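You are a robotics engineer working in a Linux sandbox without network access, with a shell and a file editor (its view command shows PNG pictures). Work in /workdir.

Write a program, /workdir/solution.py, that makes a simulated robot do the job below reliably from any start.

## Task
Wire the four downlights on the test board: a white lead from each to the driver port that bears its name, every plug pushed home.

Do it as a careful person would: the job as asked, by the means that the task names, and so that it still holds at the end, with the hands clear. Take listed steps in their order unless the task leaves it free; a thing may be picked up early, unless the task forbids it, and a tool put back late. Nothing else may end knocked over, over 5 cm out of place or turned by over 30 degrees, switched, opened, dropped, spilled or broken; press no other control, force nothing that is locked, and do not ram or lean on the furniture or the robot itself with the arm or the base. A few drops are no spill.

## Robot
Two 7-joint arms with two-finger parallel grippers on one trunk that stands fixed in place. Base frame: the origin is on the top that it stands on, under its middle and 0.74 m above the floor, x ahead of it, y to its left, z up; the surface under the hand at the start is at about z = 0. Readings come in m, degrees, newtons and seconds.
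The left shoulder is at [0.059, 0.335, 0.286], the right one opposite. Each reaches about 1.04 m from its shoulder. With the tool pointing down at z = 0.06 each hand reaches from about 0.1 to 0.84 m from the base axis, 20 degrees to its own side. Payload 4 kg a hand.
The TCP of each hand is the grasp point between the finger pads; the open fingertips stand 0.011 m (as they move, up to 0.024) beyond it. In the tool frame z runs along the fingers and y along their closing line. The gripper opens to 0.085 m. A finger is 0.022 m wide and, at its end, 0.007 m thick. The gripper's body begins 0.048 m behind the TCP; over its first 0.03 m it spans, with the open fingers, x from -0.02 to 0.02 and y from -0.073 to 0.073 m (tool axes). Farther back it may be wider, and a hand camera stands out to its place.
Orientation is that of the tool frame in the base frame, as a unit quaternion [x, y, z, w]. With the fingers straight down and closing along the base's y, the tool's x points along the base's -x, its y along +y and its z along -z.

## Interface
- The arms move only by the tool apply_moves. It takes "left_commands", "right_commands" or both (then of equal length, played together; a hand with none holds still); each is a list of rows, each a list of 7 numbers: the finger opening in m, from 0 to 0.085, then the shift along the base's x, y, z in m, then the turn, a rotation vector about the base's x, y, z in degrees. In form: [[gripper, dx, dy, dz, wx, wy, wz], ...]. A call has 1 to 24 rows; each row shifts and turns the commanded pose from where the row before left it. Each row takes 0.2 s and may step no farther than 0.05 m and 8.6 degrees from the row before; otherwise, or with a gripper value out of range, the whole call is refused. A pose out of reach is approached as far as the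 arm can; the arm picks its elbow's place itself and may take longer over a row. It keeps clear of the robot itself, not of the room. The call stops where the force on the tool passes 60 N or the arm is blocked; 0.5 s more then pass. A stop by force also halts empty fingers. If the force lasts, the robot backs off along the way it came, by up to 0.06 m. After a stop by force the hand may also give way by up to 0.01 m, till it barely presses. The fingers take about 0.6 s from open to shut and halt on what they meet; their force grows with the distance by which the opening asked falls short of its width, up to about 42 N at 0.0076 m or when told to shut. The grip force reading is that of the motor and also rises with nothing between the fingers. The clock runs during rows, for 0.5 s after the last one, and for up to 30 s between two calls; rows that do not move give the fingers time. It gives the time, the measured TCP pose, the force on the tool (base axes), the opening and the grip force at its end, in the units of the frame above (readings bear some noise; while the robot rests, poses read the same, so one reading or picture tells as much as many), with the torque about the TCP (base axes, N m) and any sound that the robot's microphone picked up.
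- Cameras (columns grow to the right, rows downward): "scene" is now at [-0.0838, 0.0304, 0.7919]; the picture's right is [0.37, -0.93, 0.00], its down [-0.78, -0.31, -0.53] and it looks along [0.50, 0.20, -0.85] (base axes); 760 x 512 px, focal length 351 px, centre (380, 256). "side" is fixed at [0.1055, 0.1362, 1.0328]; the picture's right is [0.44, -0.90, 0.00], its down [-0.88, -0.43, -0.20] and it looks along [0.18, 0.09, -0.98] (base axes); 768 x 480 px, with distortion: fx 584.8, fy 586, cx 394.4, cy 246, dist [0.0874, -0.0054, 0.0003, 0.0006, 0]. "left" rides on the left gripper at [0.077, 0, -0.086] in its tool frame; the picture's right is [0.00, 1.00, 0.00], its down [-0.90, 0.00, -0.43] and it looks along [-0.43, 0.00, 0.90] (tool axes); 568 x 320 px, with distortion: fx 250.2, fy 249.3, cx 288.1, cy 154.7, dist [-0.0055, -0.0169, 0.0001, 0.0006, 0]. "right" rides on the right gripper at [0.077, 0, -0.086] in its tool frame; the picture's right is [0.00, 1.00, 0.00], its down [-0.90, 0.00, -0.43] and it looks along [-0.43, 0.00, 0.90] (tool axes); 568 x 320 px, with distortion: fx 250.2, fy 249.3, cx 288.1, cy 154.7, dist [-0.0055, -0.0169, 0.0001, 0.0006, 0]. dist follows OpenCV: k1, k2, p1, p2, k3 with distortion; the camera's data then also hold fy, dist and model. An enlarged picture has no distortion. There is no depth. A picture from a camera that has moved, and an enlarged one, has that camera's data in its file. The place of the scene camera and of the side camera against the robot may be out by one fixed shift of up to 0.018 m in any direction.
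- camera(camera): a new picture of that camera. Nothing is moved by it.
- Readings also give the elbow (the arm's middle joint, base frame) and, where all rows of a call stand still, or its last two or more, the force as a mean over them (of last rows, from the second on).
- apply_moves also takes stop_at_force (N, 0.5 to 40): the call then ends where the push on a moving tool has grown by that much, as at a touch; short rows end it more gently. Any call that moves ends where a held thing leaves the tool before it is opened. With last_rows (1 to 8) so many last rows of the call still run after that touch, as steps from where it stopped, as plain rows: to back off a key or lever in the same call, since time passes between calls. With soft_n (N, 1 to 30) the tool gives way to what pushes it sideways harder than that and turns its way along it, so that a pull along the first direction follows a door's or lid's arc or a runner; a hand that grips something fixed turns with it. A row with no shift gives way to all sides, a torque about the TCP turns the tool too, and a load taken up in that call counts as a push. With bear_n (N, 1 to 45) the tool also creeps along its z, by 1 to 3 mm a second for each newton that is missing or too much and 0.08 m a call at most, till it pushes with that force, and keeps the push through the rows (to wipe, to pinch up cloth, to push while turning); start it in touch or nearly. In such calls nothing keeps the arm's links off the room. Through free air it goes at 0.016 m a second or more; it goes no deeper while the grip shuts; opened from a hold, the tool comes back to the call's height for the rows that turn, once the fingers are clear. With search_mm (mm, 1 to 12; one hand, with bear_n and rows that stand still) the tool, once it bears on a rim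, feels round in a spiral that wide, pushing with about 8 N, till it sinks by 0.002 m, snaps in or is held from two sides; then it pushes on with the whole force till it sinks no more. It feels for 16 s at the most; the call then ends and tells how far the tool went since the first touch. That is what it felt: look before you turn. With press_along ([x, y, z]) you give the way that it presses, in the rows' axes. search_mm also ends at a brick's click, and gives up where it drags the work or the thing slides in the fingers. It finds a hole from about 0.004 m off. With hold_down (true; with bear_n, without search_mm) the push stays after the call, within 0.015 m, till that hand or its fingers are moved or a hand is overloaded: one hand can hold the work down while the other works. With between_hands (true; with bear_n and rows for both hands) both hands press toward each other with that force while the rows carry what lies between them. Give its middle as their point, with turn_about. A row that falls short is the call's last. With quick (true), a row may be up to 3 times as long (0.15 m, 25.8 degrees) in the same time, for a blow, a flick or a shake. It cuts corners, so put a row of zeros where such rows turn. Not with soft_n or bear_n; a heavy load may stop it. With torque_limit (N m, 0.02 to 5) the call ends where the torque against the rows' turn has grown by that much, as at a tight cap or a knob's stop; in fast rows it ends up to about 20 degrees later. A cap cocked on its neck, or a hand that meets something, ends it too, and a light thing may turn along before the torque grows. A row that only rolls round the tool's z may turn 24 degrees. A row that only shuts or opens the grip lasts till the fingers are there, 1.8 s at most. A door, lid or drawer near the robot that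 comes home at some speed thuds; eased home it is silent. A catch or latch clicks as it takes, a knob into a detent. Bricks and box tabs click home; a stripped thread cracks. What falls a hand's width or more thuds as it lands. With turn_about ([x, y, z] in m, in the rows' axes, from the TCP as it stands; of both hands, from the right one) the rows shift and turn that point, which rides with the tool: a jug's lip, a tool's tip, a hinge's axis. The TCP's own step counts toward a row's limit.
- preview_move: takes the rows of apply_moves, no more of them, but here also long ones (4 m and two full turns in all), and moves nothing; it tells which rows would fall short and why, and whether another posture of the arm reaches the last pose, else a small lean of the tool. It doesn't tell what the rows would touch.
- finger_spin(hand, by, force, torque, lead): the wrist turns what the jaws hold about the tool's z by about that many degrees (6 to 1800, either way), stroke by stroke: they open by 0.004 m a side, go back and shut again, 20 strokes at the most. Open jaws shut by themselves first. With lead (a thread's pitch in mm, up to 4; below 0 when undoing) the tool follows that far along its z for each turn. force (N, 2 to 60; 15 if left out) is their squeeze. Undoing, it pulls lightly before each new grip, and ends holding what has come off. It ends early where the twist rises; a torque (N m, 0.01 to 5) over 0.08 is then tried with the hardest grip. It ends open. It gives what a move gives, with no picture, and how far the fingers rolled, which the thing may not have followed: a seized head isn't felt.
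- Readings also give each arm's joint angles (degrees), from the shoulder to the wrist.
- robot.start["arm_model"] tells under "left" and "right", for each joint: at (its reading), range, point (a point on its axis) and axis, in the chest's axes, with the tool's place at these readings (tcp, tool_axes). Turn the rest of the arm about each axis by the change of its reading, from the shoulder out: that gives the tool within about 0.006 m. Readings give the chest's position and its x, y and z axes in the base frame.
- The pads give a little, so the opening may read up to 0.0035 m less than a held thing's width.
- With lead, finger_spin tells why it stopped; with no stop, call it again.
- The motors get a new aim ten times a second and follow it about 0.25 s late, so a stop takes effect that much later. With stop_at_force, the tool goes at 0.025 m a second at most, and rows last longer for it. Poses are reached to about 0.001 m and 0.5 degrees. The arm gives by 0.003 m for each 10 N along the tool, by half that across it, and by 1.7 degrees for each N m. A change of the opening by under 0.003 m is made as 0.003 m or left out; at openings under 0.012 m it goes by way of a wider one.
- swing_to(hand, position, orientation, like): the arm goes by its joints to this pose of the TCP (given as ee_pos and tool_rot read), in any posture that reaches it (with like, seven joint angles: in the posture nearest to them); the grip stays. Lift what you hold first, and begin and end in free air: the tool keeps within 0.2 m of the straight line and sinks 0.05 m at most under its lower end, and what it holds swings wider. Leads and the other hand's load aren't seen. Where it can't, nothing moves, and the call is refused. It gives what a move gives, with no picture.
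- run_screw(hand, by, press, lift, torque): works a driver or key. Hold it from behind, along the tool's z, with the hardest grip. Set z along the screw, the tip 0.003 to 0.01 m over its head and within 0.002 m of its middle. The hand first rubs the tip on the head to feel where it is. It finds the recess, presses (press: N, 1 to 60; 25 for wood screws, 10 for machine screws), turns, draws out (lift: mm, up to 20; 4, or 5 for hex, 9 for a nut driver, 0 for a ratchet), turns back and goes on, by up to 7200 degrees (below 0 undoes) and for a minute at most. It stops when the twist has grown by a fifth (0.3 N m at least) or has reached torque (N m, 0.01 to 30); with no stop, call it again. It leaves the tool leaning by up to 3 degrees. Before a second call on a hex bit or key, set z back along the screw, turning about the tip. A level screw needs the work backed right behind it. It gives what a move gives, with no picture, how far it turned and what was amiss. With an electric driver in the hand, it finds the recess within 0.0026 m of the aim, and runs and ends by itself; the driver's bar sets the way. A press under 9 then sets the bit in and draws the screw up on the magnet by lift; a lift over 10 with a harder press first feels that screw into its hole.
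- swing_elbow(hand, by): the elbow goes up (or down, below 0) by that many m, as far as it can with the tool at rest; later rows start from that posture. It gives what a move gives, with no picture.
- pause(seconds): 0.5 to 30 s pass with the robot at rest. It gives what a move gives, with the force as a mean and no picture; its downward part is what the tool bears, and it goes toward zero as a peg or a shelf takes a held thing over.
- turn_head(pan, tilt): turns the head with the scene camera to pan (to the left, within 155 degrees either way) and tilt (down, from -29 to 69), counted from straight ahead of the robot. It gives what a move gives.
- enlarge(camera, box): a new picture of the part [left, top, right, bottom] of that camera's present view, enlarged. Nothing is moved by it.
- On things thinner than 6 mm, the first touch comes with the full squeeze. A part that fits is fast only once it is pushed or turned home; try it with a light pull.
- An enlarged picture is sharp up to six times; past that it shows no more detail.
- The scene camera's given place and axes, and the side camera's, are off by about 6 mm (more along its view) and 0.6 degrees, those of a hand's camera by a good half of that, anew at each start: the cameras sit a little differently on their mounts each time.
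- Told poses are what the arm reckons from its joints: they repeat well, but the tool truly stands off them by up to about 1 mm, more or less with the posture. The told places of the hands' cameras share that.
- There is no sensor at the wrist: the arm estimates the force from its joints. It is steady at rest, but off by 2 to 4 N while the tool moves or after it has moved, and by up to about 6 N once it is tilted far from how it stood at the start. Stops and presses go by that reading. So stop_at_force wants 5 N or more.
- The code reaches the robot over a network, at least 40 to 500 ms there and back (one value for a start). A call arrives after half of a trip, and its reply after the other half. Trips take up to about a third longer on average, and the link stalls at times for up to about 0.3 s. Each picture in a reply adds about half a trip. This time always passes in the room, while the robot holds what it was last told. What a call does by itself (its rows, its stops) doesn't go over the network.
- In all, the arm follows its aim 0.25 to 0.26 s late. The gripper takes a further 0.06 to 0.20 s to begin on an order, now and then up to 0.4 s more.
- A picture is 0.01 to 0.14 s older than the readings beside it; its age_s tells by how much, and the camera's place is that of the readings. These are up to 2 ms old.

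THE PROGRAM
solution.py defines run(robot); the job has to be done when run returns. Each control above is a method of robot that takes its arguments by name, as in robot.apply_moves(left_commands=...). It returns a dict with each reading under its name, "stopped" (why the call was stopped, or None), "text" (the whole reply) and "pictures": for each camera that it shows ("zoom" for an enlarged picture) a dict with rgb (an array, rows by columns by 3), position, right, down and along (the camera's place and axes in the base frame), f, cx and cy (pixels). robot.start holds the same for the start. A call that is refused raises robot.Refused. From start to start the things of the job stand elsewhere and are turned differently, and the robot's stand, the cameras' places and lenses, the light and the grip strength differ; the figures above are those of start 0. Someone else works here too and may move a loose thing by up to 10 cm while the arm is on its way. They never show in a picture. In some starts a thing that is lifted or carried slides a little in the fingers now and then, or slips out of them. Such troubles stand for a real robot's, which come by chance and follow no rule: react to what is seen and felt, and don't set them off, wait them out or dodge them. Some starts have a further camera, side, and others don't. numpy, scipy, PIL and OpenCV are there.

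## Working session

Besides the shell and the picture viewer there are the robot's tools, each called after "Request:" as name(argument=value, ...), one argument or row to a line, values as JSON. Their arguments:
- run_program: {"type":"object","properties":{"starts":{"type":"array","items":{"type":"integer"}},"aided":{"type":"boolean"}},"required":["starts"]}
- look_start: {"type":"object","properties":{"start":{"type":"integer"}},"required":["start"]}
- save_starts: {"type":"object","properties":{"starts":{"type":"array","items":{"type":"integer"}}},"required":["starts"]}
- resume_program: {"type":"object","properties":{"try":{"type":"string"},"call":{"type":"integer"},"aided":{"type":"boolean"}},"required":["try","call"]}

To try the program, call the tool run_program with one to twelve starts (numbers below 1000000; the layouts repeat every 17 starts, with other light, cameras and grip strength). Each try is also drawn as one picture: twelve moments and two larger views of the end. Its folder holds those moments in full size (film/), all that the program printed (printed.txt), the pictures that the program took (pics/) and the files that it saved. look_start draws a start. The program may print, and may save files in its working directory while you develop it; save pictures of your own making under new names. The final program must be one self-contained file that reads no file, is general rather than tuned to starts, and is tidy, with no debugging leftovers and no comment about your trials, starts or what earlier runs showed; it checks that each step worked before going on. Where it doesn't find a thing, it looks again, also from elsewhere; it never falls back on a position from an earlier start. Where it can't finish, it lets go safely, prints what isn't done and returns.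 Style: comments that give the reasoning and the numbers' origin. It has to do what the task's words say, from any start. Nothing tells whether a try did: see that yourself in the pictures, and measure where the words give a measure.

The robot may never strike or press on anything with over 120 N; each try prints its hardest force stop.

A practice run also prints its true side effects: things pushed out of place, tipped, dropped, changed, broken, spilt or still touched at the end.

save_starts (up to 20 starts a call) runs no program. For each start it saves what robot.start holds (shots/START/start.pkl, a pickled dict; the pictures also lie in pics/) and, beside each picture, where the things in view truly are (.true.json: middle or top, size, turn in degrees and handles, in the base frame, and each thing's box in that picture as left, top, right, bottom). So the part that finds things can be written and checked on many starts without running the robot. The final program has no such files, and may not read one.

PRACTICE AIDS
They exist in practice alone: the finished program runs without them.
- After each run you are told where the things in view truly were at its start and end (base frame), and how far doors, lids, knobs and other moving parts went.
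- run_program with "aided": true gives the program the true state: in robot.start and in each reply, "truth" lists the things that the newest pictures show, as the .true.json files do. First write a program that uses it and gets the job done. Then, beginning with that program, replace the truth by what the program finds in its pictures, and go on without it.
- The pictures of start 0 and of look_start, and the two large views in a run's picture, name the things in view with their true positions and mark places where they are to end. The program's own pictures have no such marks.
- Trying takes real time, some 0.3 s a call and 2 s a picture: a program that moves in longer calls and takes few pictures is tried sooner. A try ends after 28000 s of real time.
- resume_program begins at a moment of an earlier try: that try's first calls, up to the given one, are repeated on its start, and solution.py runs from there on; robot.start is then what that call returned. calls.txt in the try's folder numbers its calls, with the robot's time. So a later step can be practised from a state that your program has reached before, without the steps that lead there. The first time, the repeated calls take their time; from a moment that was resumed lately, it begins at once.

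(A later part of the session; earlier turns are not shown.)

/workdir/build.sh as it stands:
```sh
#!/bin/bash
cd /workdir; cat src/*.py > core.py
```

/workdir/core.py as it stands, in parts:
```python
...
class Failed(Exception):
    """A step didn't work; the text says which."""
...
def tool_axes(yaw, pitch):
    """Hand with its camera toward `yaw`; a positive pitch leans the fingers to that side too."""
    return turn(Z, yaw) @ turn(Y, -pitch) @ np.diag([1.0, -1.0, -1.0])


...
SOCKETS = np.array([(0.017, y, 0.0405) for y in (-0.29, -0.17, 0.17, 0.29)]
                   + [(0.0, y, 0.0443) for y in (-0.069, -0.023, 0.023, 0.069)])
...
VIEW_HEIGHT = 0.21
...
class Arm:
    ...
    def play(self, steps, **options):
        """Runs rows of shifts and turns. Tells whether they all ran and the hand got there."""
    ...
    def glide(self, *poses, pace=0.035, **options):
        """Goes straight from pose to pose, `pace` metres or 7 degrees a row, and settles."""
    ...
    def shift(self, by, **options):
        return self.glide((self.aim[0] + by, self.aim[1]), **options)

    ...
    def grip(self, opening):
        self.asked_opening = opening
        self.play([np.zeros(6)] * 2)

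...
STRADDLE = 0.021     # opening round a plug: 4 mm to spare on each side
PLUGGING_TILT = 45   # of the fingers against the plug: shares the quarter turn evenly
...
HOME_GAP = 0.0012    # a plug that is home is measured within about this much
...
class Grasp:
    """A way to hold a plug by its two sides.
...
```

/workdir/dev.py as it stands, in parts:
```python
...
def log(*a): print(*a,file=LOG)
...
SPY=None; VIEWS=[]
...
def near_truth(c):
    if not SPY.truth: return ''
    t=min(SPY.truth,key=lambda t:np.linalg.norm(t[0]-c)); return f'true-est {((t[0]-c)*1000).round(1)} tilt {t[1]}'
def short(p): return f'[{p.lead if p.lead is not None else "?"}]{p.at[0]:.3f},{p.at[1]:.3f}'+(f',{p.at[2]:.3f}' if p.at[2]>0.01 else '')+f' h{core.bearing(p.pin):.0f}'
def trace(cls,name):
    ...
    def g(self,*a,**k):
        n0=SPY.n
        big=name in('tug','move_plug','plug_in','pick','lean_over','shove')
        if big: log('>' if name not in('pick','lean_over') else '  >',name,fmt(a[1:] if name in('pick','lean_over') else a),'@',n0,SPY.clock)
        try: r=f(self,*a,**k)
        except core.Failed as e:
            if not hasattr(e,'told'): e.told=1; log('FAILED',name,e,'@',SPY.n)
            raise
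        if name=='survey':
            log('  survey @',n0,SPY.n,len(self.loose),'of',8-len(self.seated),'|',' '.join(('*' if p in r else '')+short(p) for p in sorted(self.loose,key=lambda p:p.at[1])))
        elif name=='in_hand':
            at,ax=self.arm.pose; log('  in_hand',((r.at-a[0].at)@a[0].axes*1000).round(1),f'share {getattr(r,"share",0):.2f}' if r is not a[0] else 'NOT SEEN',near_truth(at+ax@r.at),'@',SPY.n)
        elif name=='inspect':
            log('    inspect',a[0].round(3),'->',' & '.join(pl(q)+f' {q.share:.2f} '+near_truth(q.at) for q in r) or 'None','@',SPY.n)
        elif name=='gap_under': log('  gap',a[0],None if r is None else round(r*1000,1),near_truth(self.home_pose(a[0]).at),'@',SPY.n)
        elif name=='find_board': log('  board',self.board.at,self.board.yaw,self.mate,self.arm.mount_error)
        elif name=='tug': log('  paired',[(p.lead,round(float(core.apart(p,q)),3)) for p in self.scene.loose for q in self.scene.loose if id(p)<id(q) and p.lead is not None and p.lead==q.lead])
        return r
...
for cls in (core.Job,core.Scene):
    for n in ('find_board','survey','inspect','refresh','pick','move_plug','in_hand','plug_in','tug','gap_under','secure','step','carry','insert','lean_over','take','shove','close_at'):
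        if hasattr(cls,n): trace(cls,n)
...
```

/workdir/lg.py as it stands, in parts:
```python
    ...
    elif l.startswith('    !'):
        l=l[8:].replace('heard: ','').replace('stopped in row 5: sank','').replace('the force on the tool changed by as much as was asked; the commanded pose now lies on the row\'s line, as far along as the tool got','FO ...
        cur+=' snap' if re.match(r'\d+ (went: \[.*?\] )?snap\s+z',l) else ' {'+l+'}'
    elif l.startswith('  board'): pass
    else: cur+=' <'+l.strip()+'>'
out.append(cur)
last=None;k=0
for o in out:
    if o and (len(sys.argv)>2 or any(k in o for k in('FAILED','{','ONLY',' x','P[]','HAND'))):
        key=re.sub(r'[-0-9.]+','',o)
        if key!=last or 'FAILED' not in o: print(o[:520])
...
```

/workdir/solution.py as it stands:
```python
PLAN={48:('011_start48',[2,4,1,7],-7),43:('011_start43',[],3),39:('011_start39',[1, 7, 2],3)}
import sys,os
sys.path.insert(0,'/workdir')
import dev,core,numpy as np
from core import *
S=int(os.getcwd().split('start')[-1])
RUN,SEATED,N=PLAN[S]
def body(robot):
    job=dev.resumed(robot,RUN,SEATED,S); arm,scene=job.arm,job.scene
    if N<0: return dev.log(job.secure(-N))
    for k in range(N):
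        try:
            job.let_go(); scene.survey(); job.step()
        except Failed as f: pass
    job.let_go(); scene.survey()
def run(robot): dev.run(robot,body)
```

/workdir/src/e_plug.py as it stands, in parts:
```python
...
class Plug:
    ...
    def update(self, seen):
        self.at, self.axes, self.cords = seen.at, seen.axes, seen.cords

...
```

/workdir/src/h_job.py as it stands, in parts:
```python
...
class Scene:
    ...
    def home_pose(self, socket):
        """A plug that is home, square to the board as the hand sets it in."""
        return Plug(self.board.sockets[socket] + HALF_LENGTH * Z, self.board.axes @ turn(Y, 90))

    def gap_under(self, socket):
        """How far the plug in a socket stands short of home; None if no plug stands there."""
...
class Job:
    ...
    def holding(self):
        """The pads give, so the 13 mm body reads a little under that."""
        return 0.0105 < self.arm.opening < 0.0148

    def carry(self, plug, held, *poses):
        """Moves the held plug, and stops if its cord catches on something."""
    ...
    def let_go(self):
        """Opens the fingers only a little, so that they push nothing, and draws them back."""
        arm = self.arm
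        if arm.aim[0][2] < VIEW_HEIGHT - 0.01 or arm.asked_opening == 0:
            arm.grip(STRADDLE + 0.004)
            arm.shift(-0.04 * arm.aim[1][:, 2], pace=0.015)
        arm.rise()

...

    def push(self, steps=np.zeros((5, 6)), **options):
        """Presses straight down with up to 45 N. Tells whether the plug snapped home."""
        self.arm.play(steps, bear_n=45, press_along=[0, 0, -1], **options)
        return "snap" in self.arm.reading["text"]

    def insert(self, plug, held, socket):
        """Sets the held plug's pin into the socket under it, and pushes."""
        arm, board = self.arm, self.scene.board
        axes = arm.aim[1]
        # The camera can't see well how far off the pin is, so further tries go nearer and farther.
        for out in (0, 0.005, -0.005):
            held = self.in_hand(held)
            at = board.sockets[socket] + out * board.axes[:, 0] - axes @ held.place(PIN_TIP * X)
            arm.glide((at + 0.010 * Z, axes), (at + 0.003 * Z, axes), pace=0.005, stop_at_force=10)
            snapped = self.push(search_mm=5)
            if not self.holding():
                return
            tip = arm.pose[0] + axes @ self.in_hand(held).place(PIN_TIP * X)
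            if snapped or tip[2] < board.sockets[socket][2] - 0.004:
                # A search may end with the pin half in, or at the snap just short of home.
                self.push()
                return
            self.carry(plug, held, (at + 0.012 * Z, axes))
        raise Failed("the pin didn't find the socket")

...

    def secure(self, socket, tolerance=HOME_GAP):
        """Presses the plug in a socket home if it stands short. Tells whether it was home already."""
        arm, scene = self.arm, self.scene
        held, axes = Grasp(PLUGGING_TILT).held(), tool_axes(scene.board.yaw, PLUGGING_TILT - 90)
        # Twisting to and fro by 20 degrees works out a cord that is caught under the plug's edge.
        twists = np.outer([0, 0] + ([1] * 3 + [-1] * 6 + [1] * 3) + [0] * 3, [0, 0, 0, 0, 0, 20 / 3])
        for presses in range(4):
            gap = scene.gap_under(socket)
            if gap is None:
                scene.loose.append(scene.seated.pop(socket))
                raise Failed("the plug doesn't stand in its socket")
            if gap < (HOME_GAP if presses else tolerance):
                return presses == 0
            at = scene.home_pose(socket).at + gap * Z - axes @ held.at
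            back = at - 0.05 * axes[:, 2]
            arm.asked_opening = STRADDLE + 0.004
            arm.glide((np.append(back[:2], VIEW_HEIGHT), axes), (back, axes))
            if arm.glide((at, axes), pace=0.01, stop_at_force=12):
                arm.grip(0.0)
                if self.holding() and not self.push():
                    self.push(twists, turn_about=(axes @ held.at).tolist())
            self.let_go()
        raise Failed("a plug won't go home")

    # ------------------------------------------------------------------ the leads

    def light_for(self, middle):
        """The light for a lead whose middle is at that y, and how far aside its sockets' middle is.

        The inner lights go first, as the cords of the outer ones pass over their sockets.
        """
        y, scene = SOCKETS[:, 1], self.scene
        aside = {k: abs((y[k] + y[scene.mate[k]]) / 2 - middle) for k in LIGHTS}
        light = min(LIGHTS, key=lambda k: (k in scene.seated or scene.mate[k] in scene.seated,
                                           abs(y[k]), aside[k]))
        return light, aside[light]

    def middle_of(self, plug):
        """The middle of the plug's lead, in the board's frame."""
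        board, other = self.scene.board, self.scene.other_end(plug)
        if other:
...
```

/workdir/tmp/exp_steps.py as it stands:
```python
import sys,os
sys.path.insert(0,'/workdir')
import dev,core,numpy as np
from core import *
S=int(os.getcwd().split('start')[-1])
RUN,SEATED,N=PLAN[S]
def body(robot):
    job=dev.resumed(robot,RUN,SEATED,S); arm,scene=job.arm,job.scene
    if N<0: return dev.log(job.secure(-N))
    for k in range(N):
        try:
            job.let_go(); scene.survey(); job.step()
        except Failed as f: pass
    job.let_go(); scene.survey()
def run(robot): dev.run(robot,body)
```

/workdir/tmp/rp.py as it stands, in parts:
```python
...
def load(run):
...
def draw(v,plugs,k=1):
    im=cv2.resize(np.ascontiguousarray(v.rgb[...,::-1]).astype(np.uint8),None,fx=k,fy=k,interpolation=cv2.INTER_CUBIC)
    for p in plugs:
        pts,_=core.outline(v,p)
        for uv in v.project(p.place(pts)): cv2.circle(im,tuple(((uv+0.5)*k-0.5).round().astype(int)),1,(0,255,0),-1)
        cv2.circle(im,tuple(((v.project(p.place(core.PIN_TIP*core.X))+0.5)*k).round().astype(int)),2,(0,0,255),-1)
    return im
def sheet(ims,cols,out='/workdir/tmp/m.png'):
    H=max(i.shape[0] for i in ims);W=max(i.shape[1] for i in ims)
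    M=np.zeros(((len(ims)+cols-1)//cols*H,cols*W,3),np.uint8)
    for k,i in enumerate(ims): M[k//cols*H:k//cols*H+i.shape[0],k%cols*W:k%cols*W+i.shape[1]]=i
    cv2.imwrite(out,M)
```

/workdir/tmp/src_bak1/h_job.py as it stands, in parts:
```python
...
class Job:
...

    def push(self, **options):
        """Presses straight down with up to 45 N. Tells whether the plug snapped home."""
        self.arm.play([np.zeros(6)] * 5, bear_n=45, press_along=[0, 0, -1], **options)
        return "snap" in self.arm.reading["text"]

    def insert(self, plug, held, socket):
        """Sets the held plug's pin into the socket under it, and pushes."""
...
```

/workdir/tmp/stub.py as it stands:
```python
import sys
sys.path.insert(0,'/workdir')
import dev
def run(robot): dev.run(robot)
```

View /workdir/tmp/m.png

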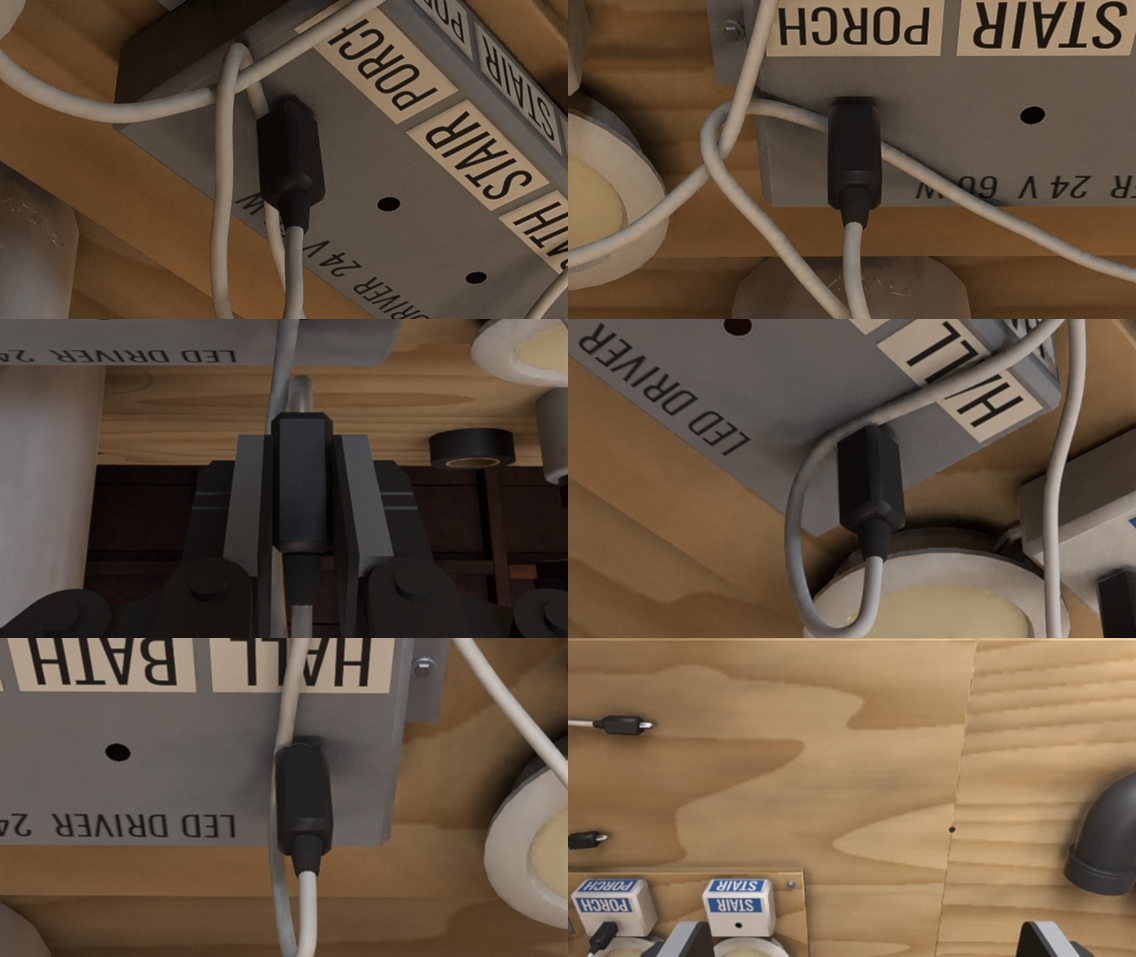

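```bash
cd /workdir; python - <<'E'
def between(path,a,b,new):
    s=open(path).read(); i=s.index(a); j=s.index(b,i) if b else len(s)
    open(path,'w').write(s[:i]+new+s[j:])
H='src/h_job.py'
between(H,'    def push(self','    def insert(','''    def push(self, **options):
        """Presses straight down with up to 45 N. Tells whether the plug snapped home."""
        self.arm.play([np.zeros(6)] * 5, bear_n=45, press_along=[0, 0, -1], **options)
        return "snap" in self.arm.reading["text"]

''')
between(H,'    def secure(self','    # ------------------------------------------------------------------ the leads','''    def secure(self, socket, tolerance=HOME_GAP):
        """Gets the plug in a socket home if it stands short. Tells whether it was home already."""
        arm, scene = self.arm, self.scene
        held, axes = Grasp(PLUGGING_TILT).held(), tool_axes(scene.board.yaw, PLUGGING_TILT - 90)
        for tries in range(6):
            gap = scene.gap_under(socket)
            if gap is None:
                scene.loose.append(scene.seated.pop(socket))
                raise Failed("the plug doesn't stand in its socket")
            if gap < (HOME_GAP if tries else tolerance):
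                return tries == 0
            at = scene.home_pose(socket).at + gap * Z - axes @ held.at
            back = at - 0.05 * axes[:, 2]
            arm.asked_opening = STRADDLE + 0.004
            arm.glide((np.append(back[:2], VIEW_HEIGHT), axes), (back, axes))
            if arm.glide((at, axes), pace=0.01, stop_at_force=12):
                arm.grip(0.0)
                if self.holding() and tries:
                    self.reseat(socket, held)
                elif self.holding():
                    self.push()
            self.let_go()
        raise Failed("a plug won't go home")

    def reseat(self, socket, held):
        """Pulls the held plug out and puts it in anew, as a cord has been caught under its edge.

        A cord keeps some of each bend, so after a wide detour it lies another way.
        """
        arm, board, plug = self.arm, self.scene.board, self.scene.seated[socket]
        at, axes = arm.aim
        arm.shift(0.025 * Z, pace=0.004)
        side = 1 if SOCKETS[self.scene.mate[socket], 1] > SOCKETS[socket, 1] else -1
        out, aside = self.dice.uniform(0, 0.08), self.dice.uniform(0.03, 0.10)
        detour = [(0, 0, 0.07), (out, side * aside, 0.15), (0, 0, 0.07), (0, 0, 0.022)]
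        try:
            self.carry(plug, held, *((at + board.axes @ step, axes) for step in detour))
            self.insert(plug, held, socket)
        finally:
            plug.update(self.scene.home_pose(socket))

''')
s=open('dev.py').read().replace("'take','shove'","'take','shove','reseat','free_arm'").replace("'lean_over','shove')","'lean_over','shove','reseat','free_arm')")
open('dev.py','w').write(s)
E
./build.sh; (echo "PLAN={48:('011_start48',[2,4,1,7],-7),39:('011_start39',[1,7,2,4],-4)}"; cat tmp/exp_steps.py) > solution.py; grep -n "" runs/023_start39/calls.txt | sed -n '425,432p' | cut -c1-100
```

```text
425:425 785.9 s apply_moves
426:426 788.0 s apply_moves
427:427 790.9 s apply_moves
428:428 791.2 s enlarge
429:429 794.7 s apply_moves
430:430 795.0 s enlarge
431:431 797.6 s apply_moves
432:432 800.6 s apply_moves
```

Request:
resume_program(
  try="011_start48",
  call=291,
)

```text
start 48: the program ran to its end; ended at 701 s after 97 calls; force stops 0; side effects: none; picture: runs/024_start48/film.png
truly, at the start (base frame, m): light lead middle [0.431, 0.336, 0.003]; lead plug middle [0.43, 0.08, 0.007], turned 41.0 degrees; lead plug middle [0.432, 0.592, 0.007], turned 76.0 degrees; light lead middle [0.359, 0.154, 0.003]; lead plug middle [0.321, -0.099, 0.007], turned 23.0 degrees; lead plug middle [0.401, 0.405, 0.007], turned -98.0 degrees; light lead middle [0.295, 0.372, 0.007]; lead plug middle [0.359, 0.129, 0.007], turned 103.0 degrees; lead plug middle [0.286, 0.622, 0.007], turned -41.0 degrees; light lead middle [0.317, 0.332, 0.003]; lead plug middle [0.306, 0.082, 0.007], turned 174.0 degrees; lead plug middle [0.324, 0.579, 0.007], turned 57.0 degrees
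truly, at the end (base frame, m): light lead middle [0.431, 0.336, 0.003]; lead plug middle [0.43, 0.08, 0.007], turned 41.0 degrees; lead plug middle [0.432, 0.592, 0.007], turned 76.0 degrees; light lead middle [0.359, 0.154, 0.003]; lead plug middle [0.321, -0.099, 0.007], turned 2.0 degrees; lead plug middle [0.401, 0.405, 0.007], turned 149.0 degrees; light lead middle [0.181, 0.251, 0.071]; lead plug middle [0.23, 0.09, 0.055], turned 178.0 degrees; lead plug middle [0.215, 0.329, 0.064], turned 2.0 degrees; light lead middle [0.231, 0.303, 0.066]; lead plug middle [0.213, 0.191, 0.059], turned 179.0 degrees; lead plug middle [0.23, 0.43, 0.055], turned 2.0 degrees; drain trap middle [0.305, -0.405, 0.029], turned 0.0 degrees
    if N<0: return dev.log(job.secure(-N))
                           ~~~~~~~~~~^^^^
  File "/workdir/dev.py", line 57, in g
    try: r=f(self,*a,**k)
           ~^^^^^^^^^^^^^
  File "/workdir/core.py", line 1391, in secure
    raise Failed("a plug won't go home")
core.Failed: a plug won't go home
```

Request:
resume_program(
  try="023_start39",
  call=430,
)

```text
start 39: the program ran to its end; ended at 869 s after 33 calls; force stops 0; side effects: none; picture: runs/025_start39/film.png
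truly, at the start (base frame, m): light lead middle [0.417, 0.301, 0.003]; lead plug middle [0.409, 0.045, 0.007], turned 39.0 degrees; lead plug middle [0.425, 0.557, 0.007], turned 75.0 degrees; light lead middle [0.34, 0.166, 0.003]; lead plug middle [0.368, -0.087, 0.007], turned -47.0 degrees; lead plug middle [0.302, 0.419, 0.007], turned 113.0 degrees; light lead middle [0.362, 0.256, 0.003]; lead plug middle [0.346, 0.0, 0.007], turned 85.0 degrees; lead plug middle [0.364, 0.512, 0.007], turned -171.0 degrees; light lead middle [0.321, 0.347, 0.003]; lead plug middle [0.303, 0.091, 0.007], turned -81.0 degrees; lead plug middle [0.338, 0.602, 0.007], turned -102.0 degrees
truly, at the end (base frame, m): light lead middle [0.417, 0.301, 0.003]; lead plug middle [0.409, 0.045, 0.007], turned 39.0 degrees; lead plug middle [0.425, 0.557, 0.007], turned 75.0 degrees; light lead middle [0.249, 0.234, 0.054]; lead plug middle [0.23, 0.09, 0.055], turned 179.0 degrees; lead plug middle [0.213, 0.329, 0.059], turned 2.0 degrees; light lead middle [0.338, 0.359, 0.005]; lead plug middle [0.302, 0.11, 0.007], turned 101.0 degrees; lead plug middle [0.394, 0.606, 0.007], turned 24.0 degrees; light lead middle [0.238, 0.271, 0.058]; lead plug middle [0.214, 0.19, 0.06], turned -179.0 degrees; lead plug middle [0.23, 0.43, 0.054], turned 1.0 degrees; drain trap middle [0.305, -0.405, 0.029], turned 0.0 degrees
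```

```bash
cd /workdir; for r in $(ls runs | grep -E "^02[45]"); do echo == $r; python lg.py $r 0 | cut -c1-320; done
```

```text
== 024_start48
 gap1.9 snap gap1.3 reseat 7 (-0.002,0.000,0.025 h0 p45) @19 {20 pop z 0.1006} {24 went: [0.0042, -0.0002, -0.0116]  z 0.0697} gap5.0 reseat 7 (-0.002,0.000,0.025 h0 p45) @36 {41 went: [0.0049, 0.0001, -0.0119]  z 0.0696} HAND [-6.2 -0.1 -0.7] @ 42 gap5.8 reseat 7 (-0.002,0.000,0.025 h0 p45) @53 {58 went: [0.005, 0.000
== 025_start39
 gap2.7 gap2.5 reseat 4 (-0.002,0.000,0.025 h0 p45) @19 snap HAND [-7.4 0.2 0. ] @ 25 gap1.0 <False> <real 113 calls 33>
```

```bash
cd /workdir; python - <<'E'
import sys; sys.path.insert(0,'tmp')
import rp,numpy as np,cv2
V,b=rp.load('024_start48'); W,b=rp.load('025_start39')
k=list(V); print(k,list(W))
ims=[rp.draw(V[n],[]) for n in (k[4],k[6],k[7],k[-1])]+[rp.draw(W[n],[]) for n in list(W)[-2:]]
rp.sheet([cv2.resize(i,None,fx=.75,fy=.75,interpolation=cv2.INTER_AREA) for i in ims],3)
E
```

```text
[3, 5, 14, 16, 22, 25, 31, 33, 39, 42, 48, 50, 56, 59, 65, 67, 73, 76, 82, 84, 90, 93] [3, 5, 14, 16, 22, 25, 31, 33]
```

View /workdir/tmp/m.png

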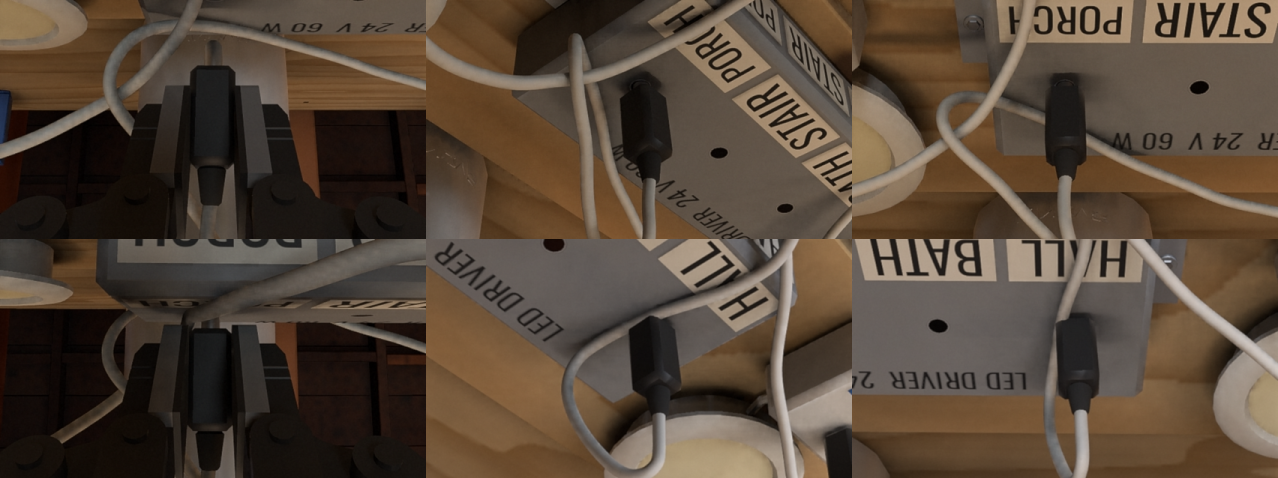

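```bash
cd /workdir; python - <<'E'
def sub(path,*pairs):
    s=open(path).read()
    for a,b in pairs:
        assert s.count(a)==1,(path,s.count(a),a)
        s=s.replace(a,b)
    open(path,'w').write(s)
sub('src/h_job.py',('''        held, axes = Grasp(PLUGGING_TILT).held(), tool_axes(scene.board.yaw, PLUGGING_TILT - 90)
        for tries in range(6):''','''        # This grasp keeps the fingertips 1 cm over the socket, clear of cords that lie beside it.
        held = Grasp(PLUGGING_TILT, forward=-0.004, lift=-0.008).held()
        axes = tool_axes(scene.board.yaw, PLUGGING_TILT - 90)
        for tries in range(8):'''),("if self.holding() and tries:","if self.holding() and tries % 2:"))
E
./build.sh
```

```text
(no output)
```

Request:
resume_program(
  try="011_start48",
  call=291,
)

```text
start 48: the program ran to its end; ended at 524 s after 33 calls; force stops 0; side effects: none; picture: runs/026_start48/film.png
truly, at the start (base frame, m): light lead middle [0.431, 0.336, 0.003]; lead plug middle [0.43, 0.08, 0.007], turned 41.0 degrees; lead plug middle [0.432, 0.592, 0.007], turned 76.0 degrees; light lead middle [0.359, 0.154, 0.003]; lead plug middle [0.321, -0.099, 0.007], turned 23.0 degrees; lead plug middle [0.401, 0.405, 0.007], turned -98.0 degrees; light lead middle [0.295, 0.372, 0.007]; lead plug middle [0.359, 0.129, 0.007], turned 103.0 degrees; lead plug middle [0.286, 0.622, 0.007], turned -41.0 degrees; light lead middle [0.317, 0.332, 0.003]; lead plug middle [0.306, 0.082, 0.007], turned 174.0 degrees; lead plug middle [0.324, 0.579, 0.007], turned 57.0 degrees
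truly, at the end (base frame, m): light lead middle [0.431, 0.336, 0.003]; lead plug middle [0.43, 0.08, 0.007], turned 41.0 degrees; lead plug middle [0.432, 0.592, 0.007], turned 76.0 degrees; light lead middle [0.359, 0.154, 0.003]; lead plug middle [0.321, -0.099, 0.007], turned 2.0 degrees; lead plug middle [0.401, 0.405, 0.007], turned 149.0 degrees; light lead middle [0.195, 0.253, 0.077]; lead plug middle [0.23, 0.09, 0.055], turned 179.0 degrees; lead plug middle [0.213, 0.329, 0.058], turned 0.0 degrees; light lead middle [0.249, 0.3, 0.057]; lead plug middle [0.213, 0.191, 0.059], turned 180.0 degrees; lead plug middle [0.23, 0.43, 0.055], turned 2.0 degrees; drain trap middle [0.305, -0.405, 0.029], turned 0.0 degrees
```

Request:
resume_program(
  try="023_start39",
  call=430,
)

```text
start 39: the program ran to its end; ended at 870 s after 33 calls; force stops 0; side effects: none; picture: runs/027_start39/film.png
truly, at the start (base frame, m): light lead middle [0.417, 0.301, 0.003]; lead plug middle [0.409, 0.045, 0.007], turned 39.0 degrees; lead plug middle [0.425, 0.557, 0.007], turned 75.0 degrees; light lead middle [0.34, 0.166, 0.003]; lead plug middle [0.368, -0.087, 0.007], turned -47.0 degrees; lead plug middle [0.302, 0.419, 0.007], turned 113.0 degrees; light lead middle [0.362, 0.256, 0.003]; lead plug middle [0.346, 0.0, 0.007], turned 85.0 degrees; lead plug middle [0.364, 0.512, 0.007], turned -171.0 degrees; light lead middle [0.321, 0.347, 0.003]; lead plug middle [0.303, 0.091, 0.007], turned -81.0 degrees; lead plug middle [0.338, 0.602, 0.007], turned -102.0 degrees
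truly, at the end (base frame, m): light lead middle [0.417, 0.301, 0.003]; lead plug middle [0.409, 0.045, 0.007], turned 39.0 degrees; lead plug middle [0.425, 0.557, 0.007], turned 75.0 degrees; light lead middle [0.249, 0.235, 0.055]; lead plug middle [0.23, 0.09, 0.055], turned 179.0 degrees; lead plug middle [0.213, 0.329, 0.059], turned 1.0 degrees; light lead middle [0.335, 0.361, 0.006]; lead plug middle [0.301, 0.112, 0.007], turned 115.0 degrees; lead plug middle [0.394, 0.608, 0.007], turned 52.0 degrees; light lead middle [0.237, 0.272, 0.058]; lead plug middle [0.213, 0.19, 0.06], turned -180.0 degrees; lead plug middle [0.23, 0.43, 0.054], turned 1.0 degrees; drain trap middle [0.305, -0.405, 0.029], turned 0.0 degrees
```

```bash
cd /workdir; for r in $(ls runs | grep -E "^02[67]"); do echo == $r; python lg.py $r 0 | sed 's/(-0[^)]*)//g' | cut -c1-520; done
```

```text
== 026_start48
 gap1.6 snap gap1.7 reseat 7 (0.008,0.000,0.022 h0 p45) @19 {20 pop z 0.1058} snap HAND [-10.7 -0.1 -0.3] @ 25 gap-1.1 <False> <real 120 calls 33>
== 027_start39
 gap2.6 gap2.5 reseat 4 (0.008,0.000,0.022 h0 p45) @19 snap HAND [-5.8 1.2 0.1] @ 25 gap0.6 <False> <real 116 calls 33>
```

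```bash
cd /workdir; python - <<'E'
s=open('dev.py').read()
s=s.replace("        elif name=='tug':","        elif name=='cords_at_arm': log('  pieces',len(r),[a.round(3).tolist() for a,h in r[:2]],'@',SPY.n)\n        elif name=='pair_up': log('  pairs',sum(p.lead is not None for p in self.loose),'of',len(self.loose),'@',SPY.n)\n        elif name=='between_fingers': log('    between',((r.at-a[0].at)@a[0].axes*1000).round(1),f'{r.share:.2f}',near_truth(r.at),'@',SPY.n)\n        elif name=='tug':").replace("'take','shove'","'take','cords_at_arm','pair_up','between_fingers','shove'")
open('dev.py','w').write(s)
s=open('lg.py').read()
s=s.replace("    elif l.startswith('  board'): pass","    elif l.startswith('  board'): pass\n    elif l.startswith('  pairs'):\n        t=l.split()\n        if t[1]!=t[3]: cur+=f' known{t[1]}/{t[3]}'\n    elif l.startswith('    between'):\n        v=[list(map(float,x.split())) for x in re.findall(r'\\[(.*?)\\]',l)]\n        if abs(v[0][0])>3 or any(abs(x)>3 for y in v[1:] for x in y): cur+=f' btw{v[0][0]}'+(f'/err{v[1]}' if len(v)>1 and max(map(abs,v[1]))>3 else '')")
s=s.replace("'P[]','HAND'","'P[]','HAND','TUG','reseat','shove','err','Trace'").replace("l=l[8:].replace(","l=l[8:].replace('left hand out of reach, approached as far as the arm can','REACH').replace(")
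open('lg.py','w').write(s)
E
cp tmp/stub.py solution.py
```

```text
(no output)
```

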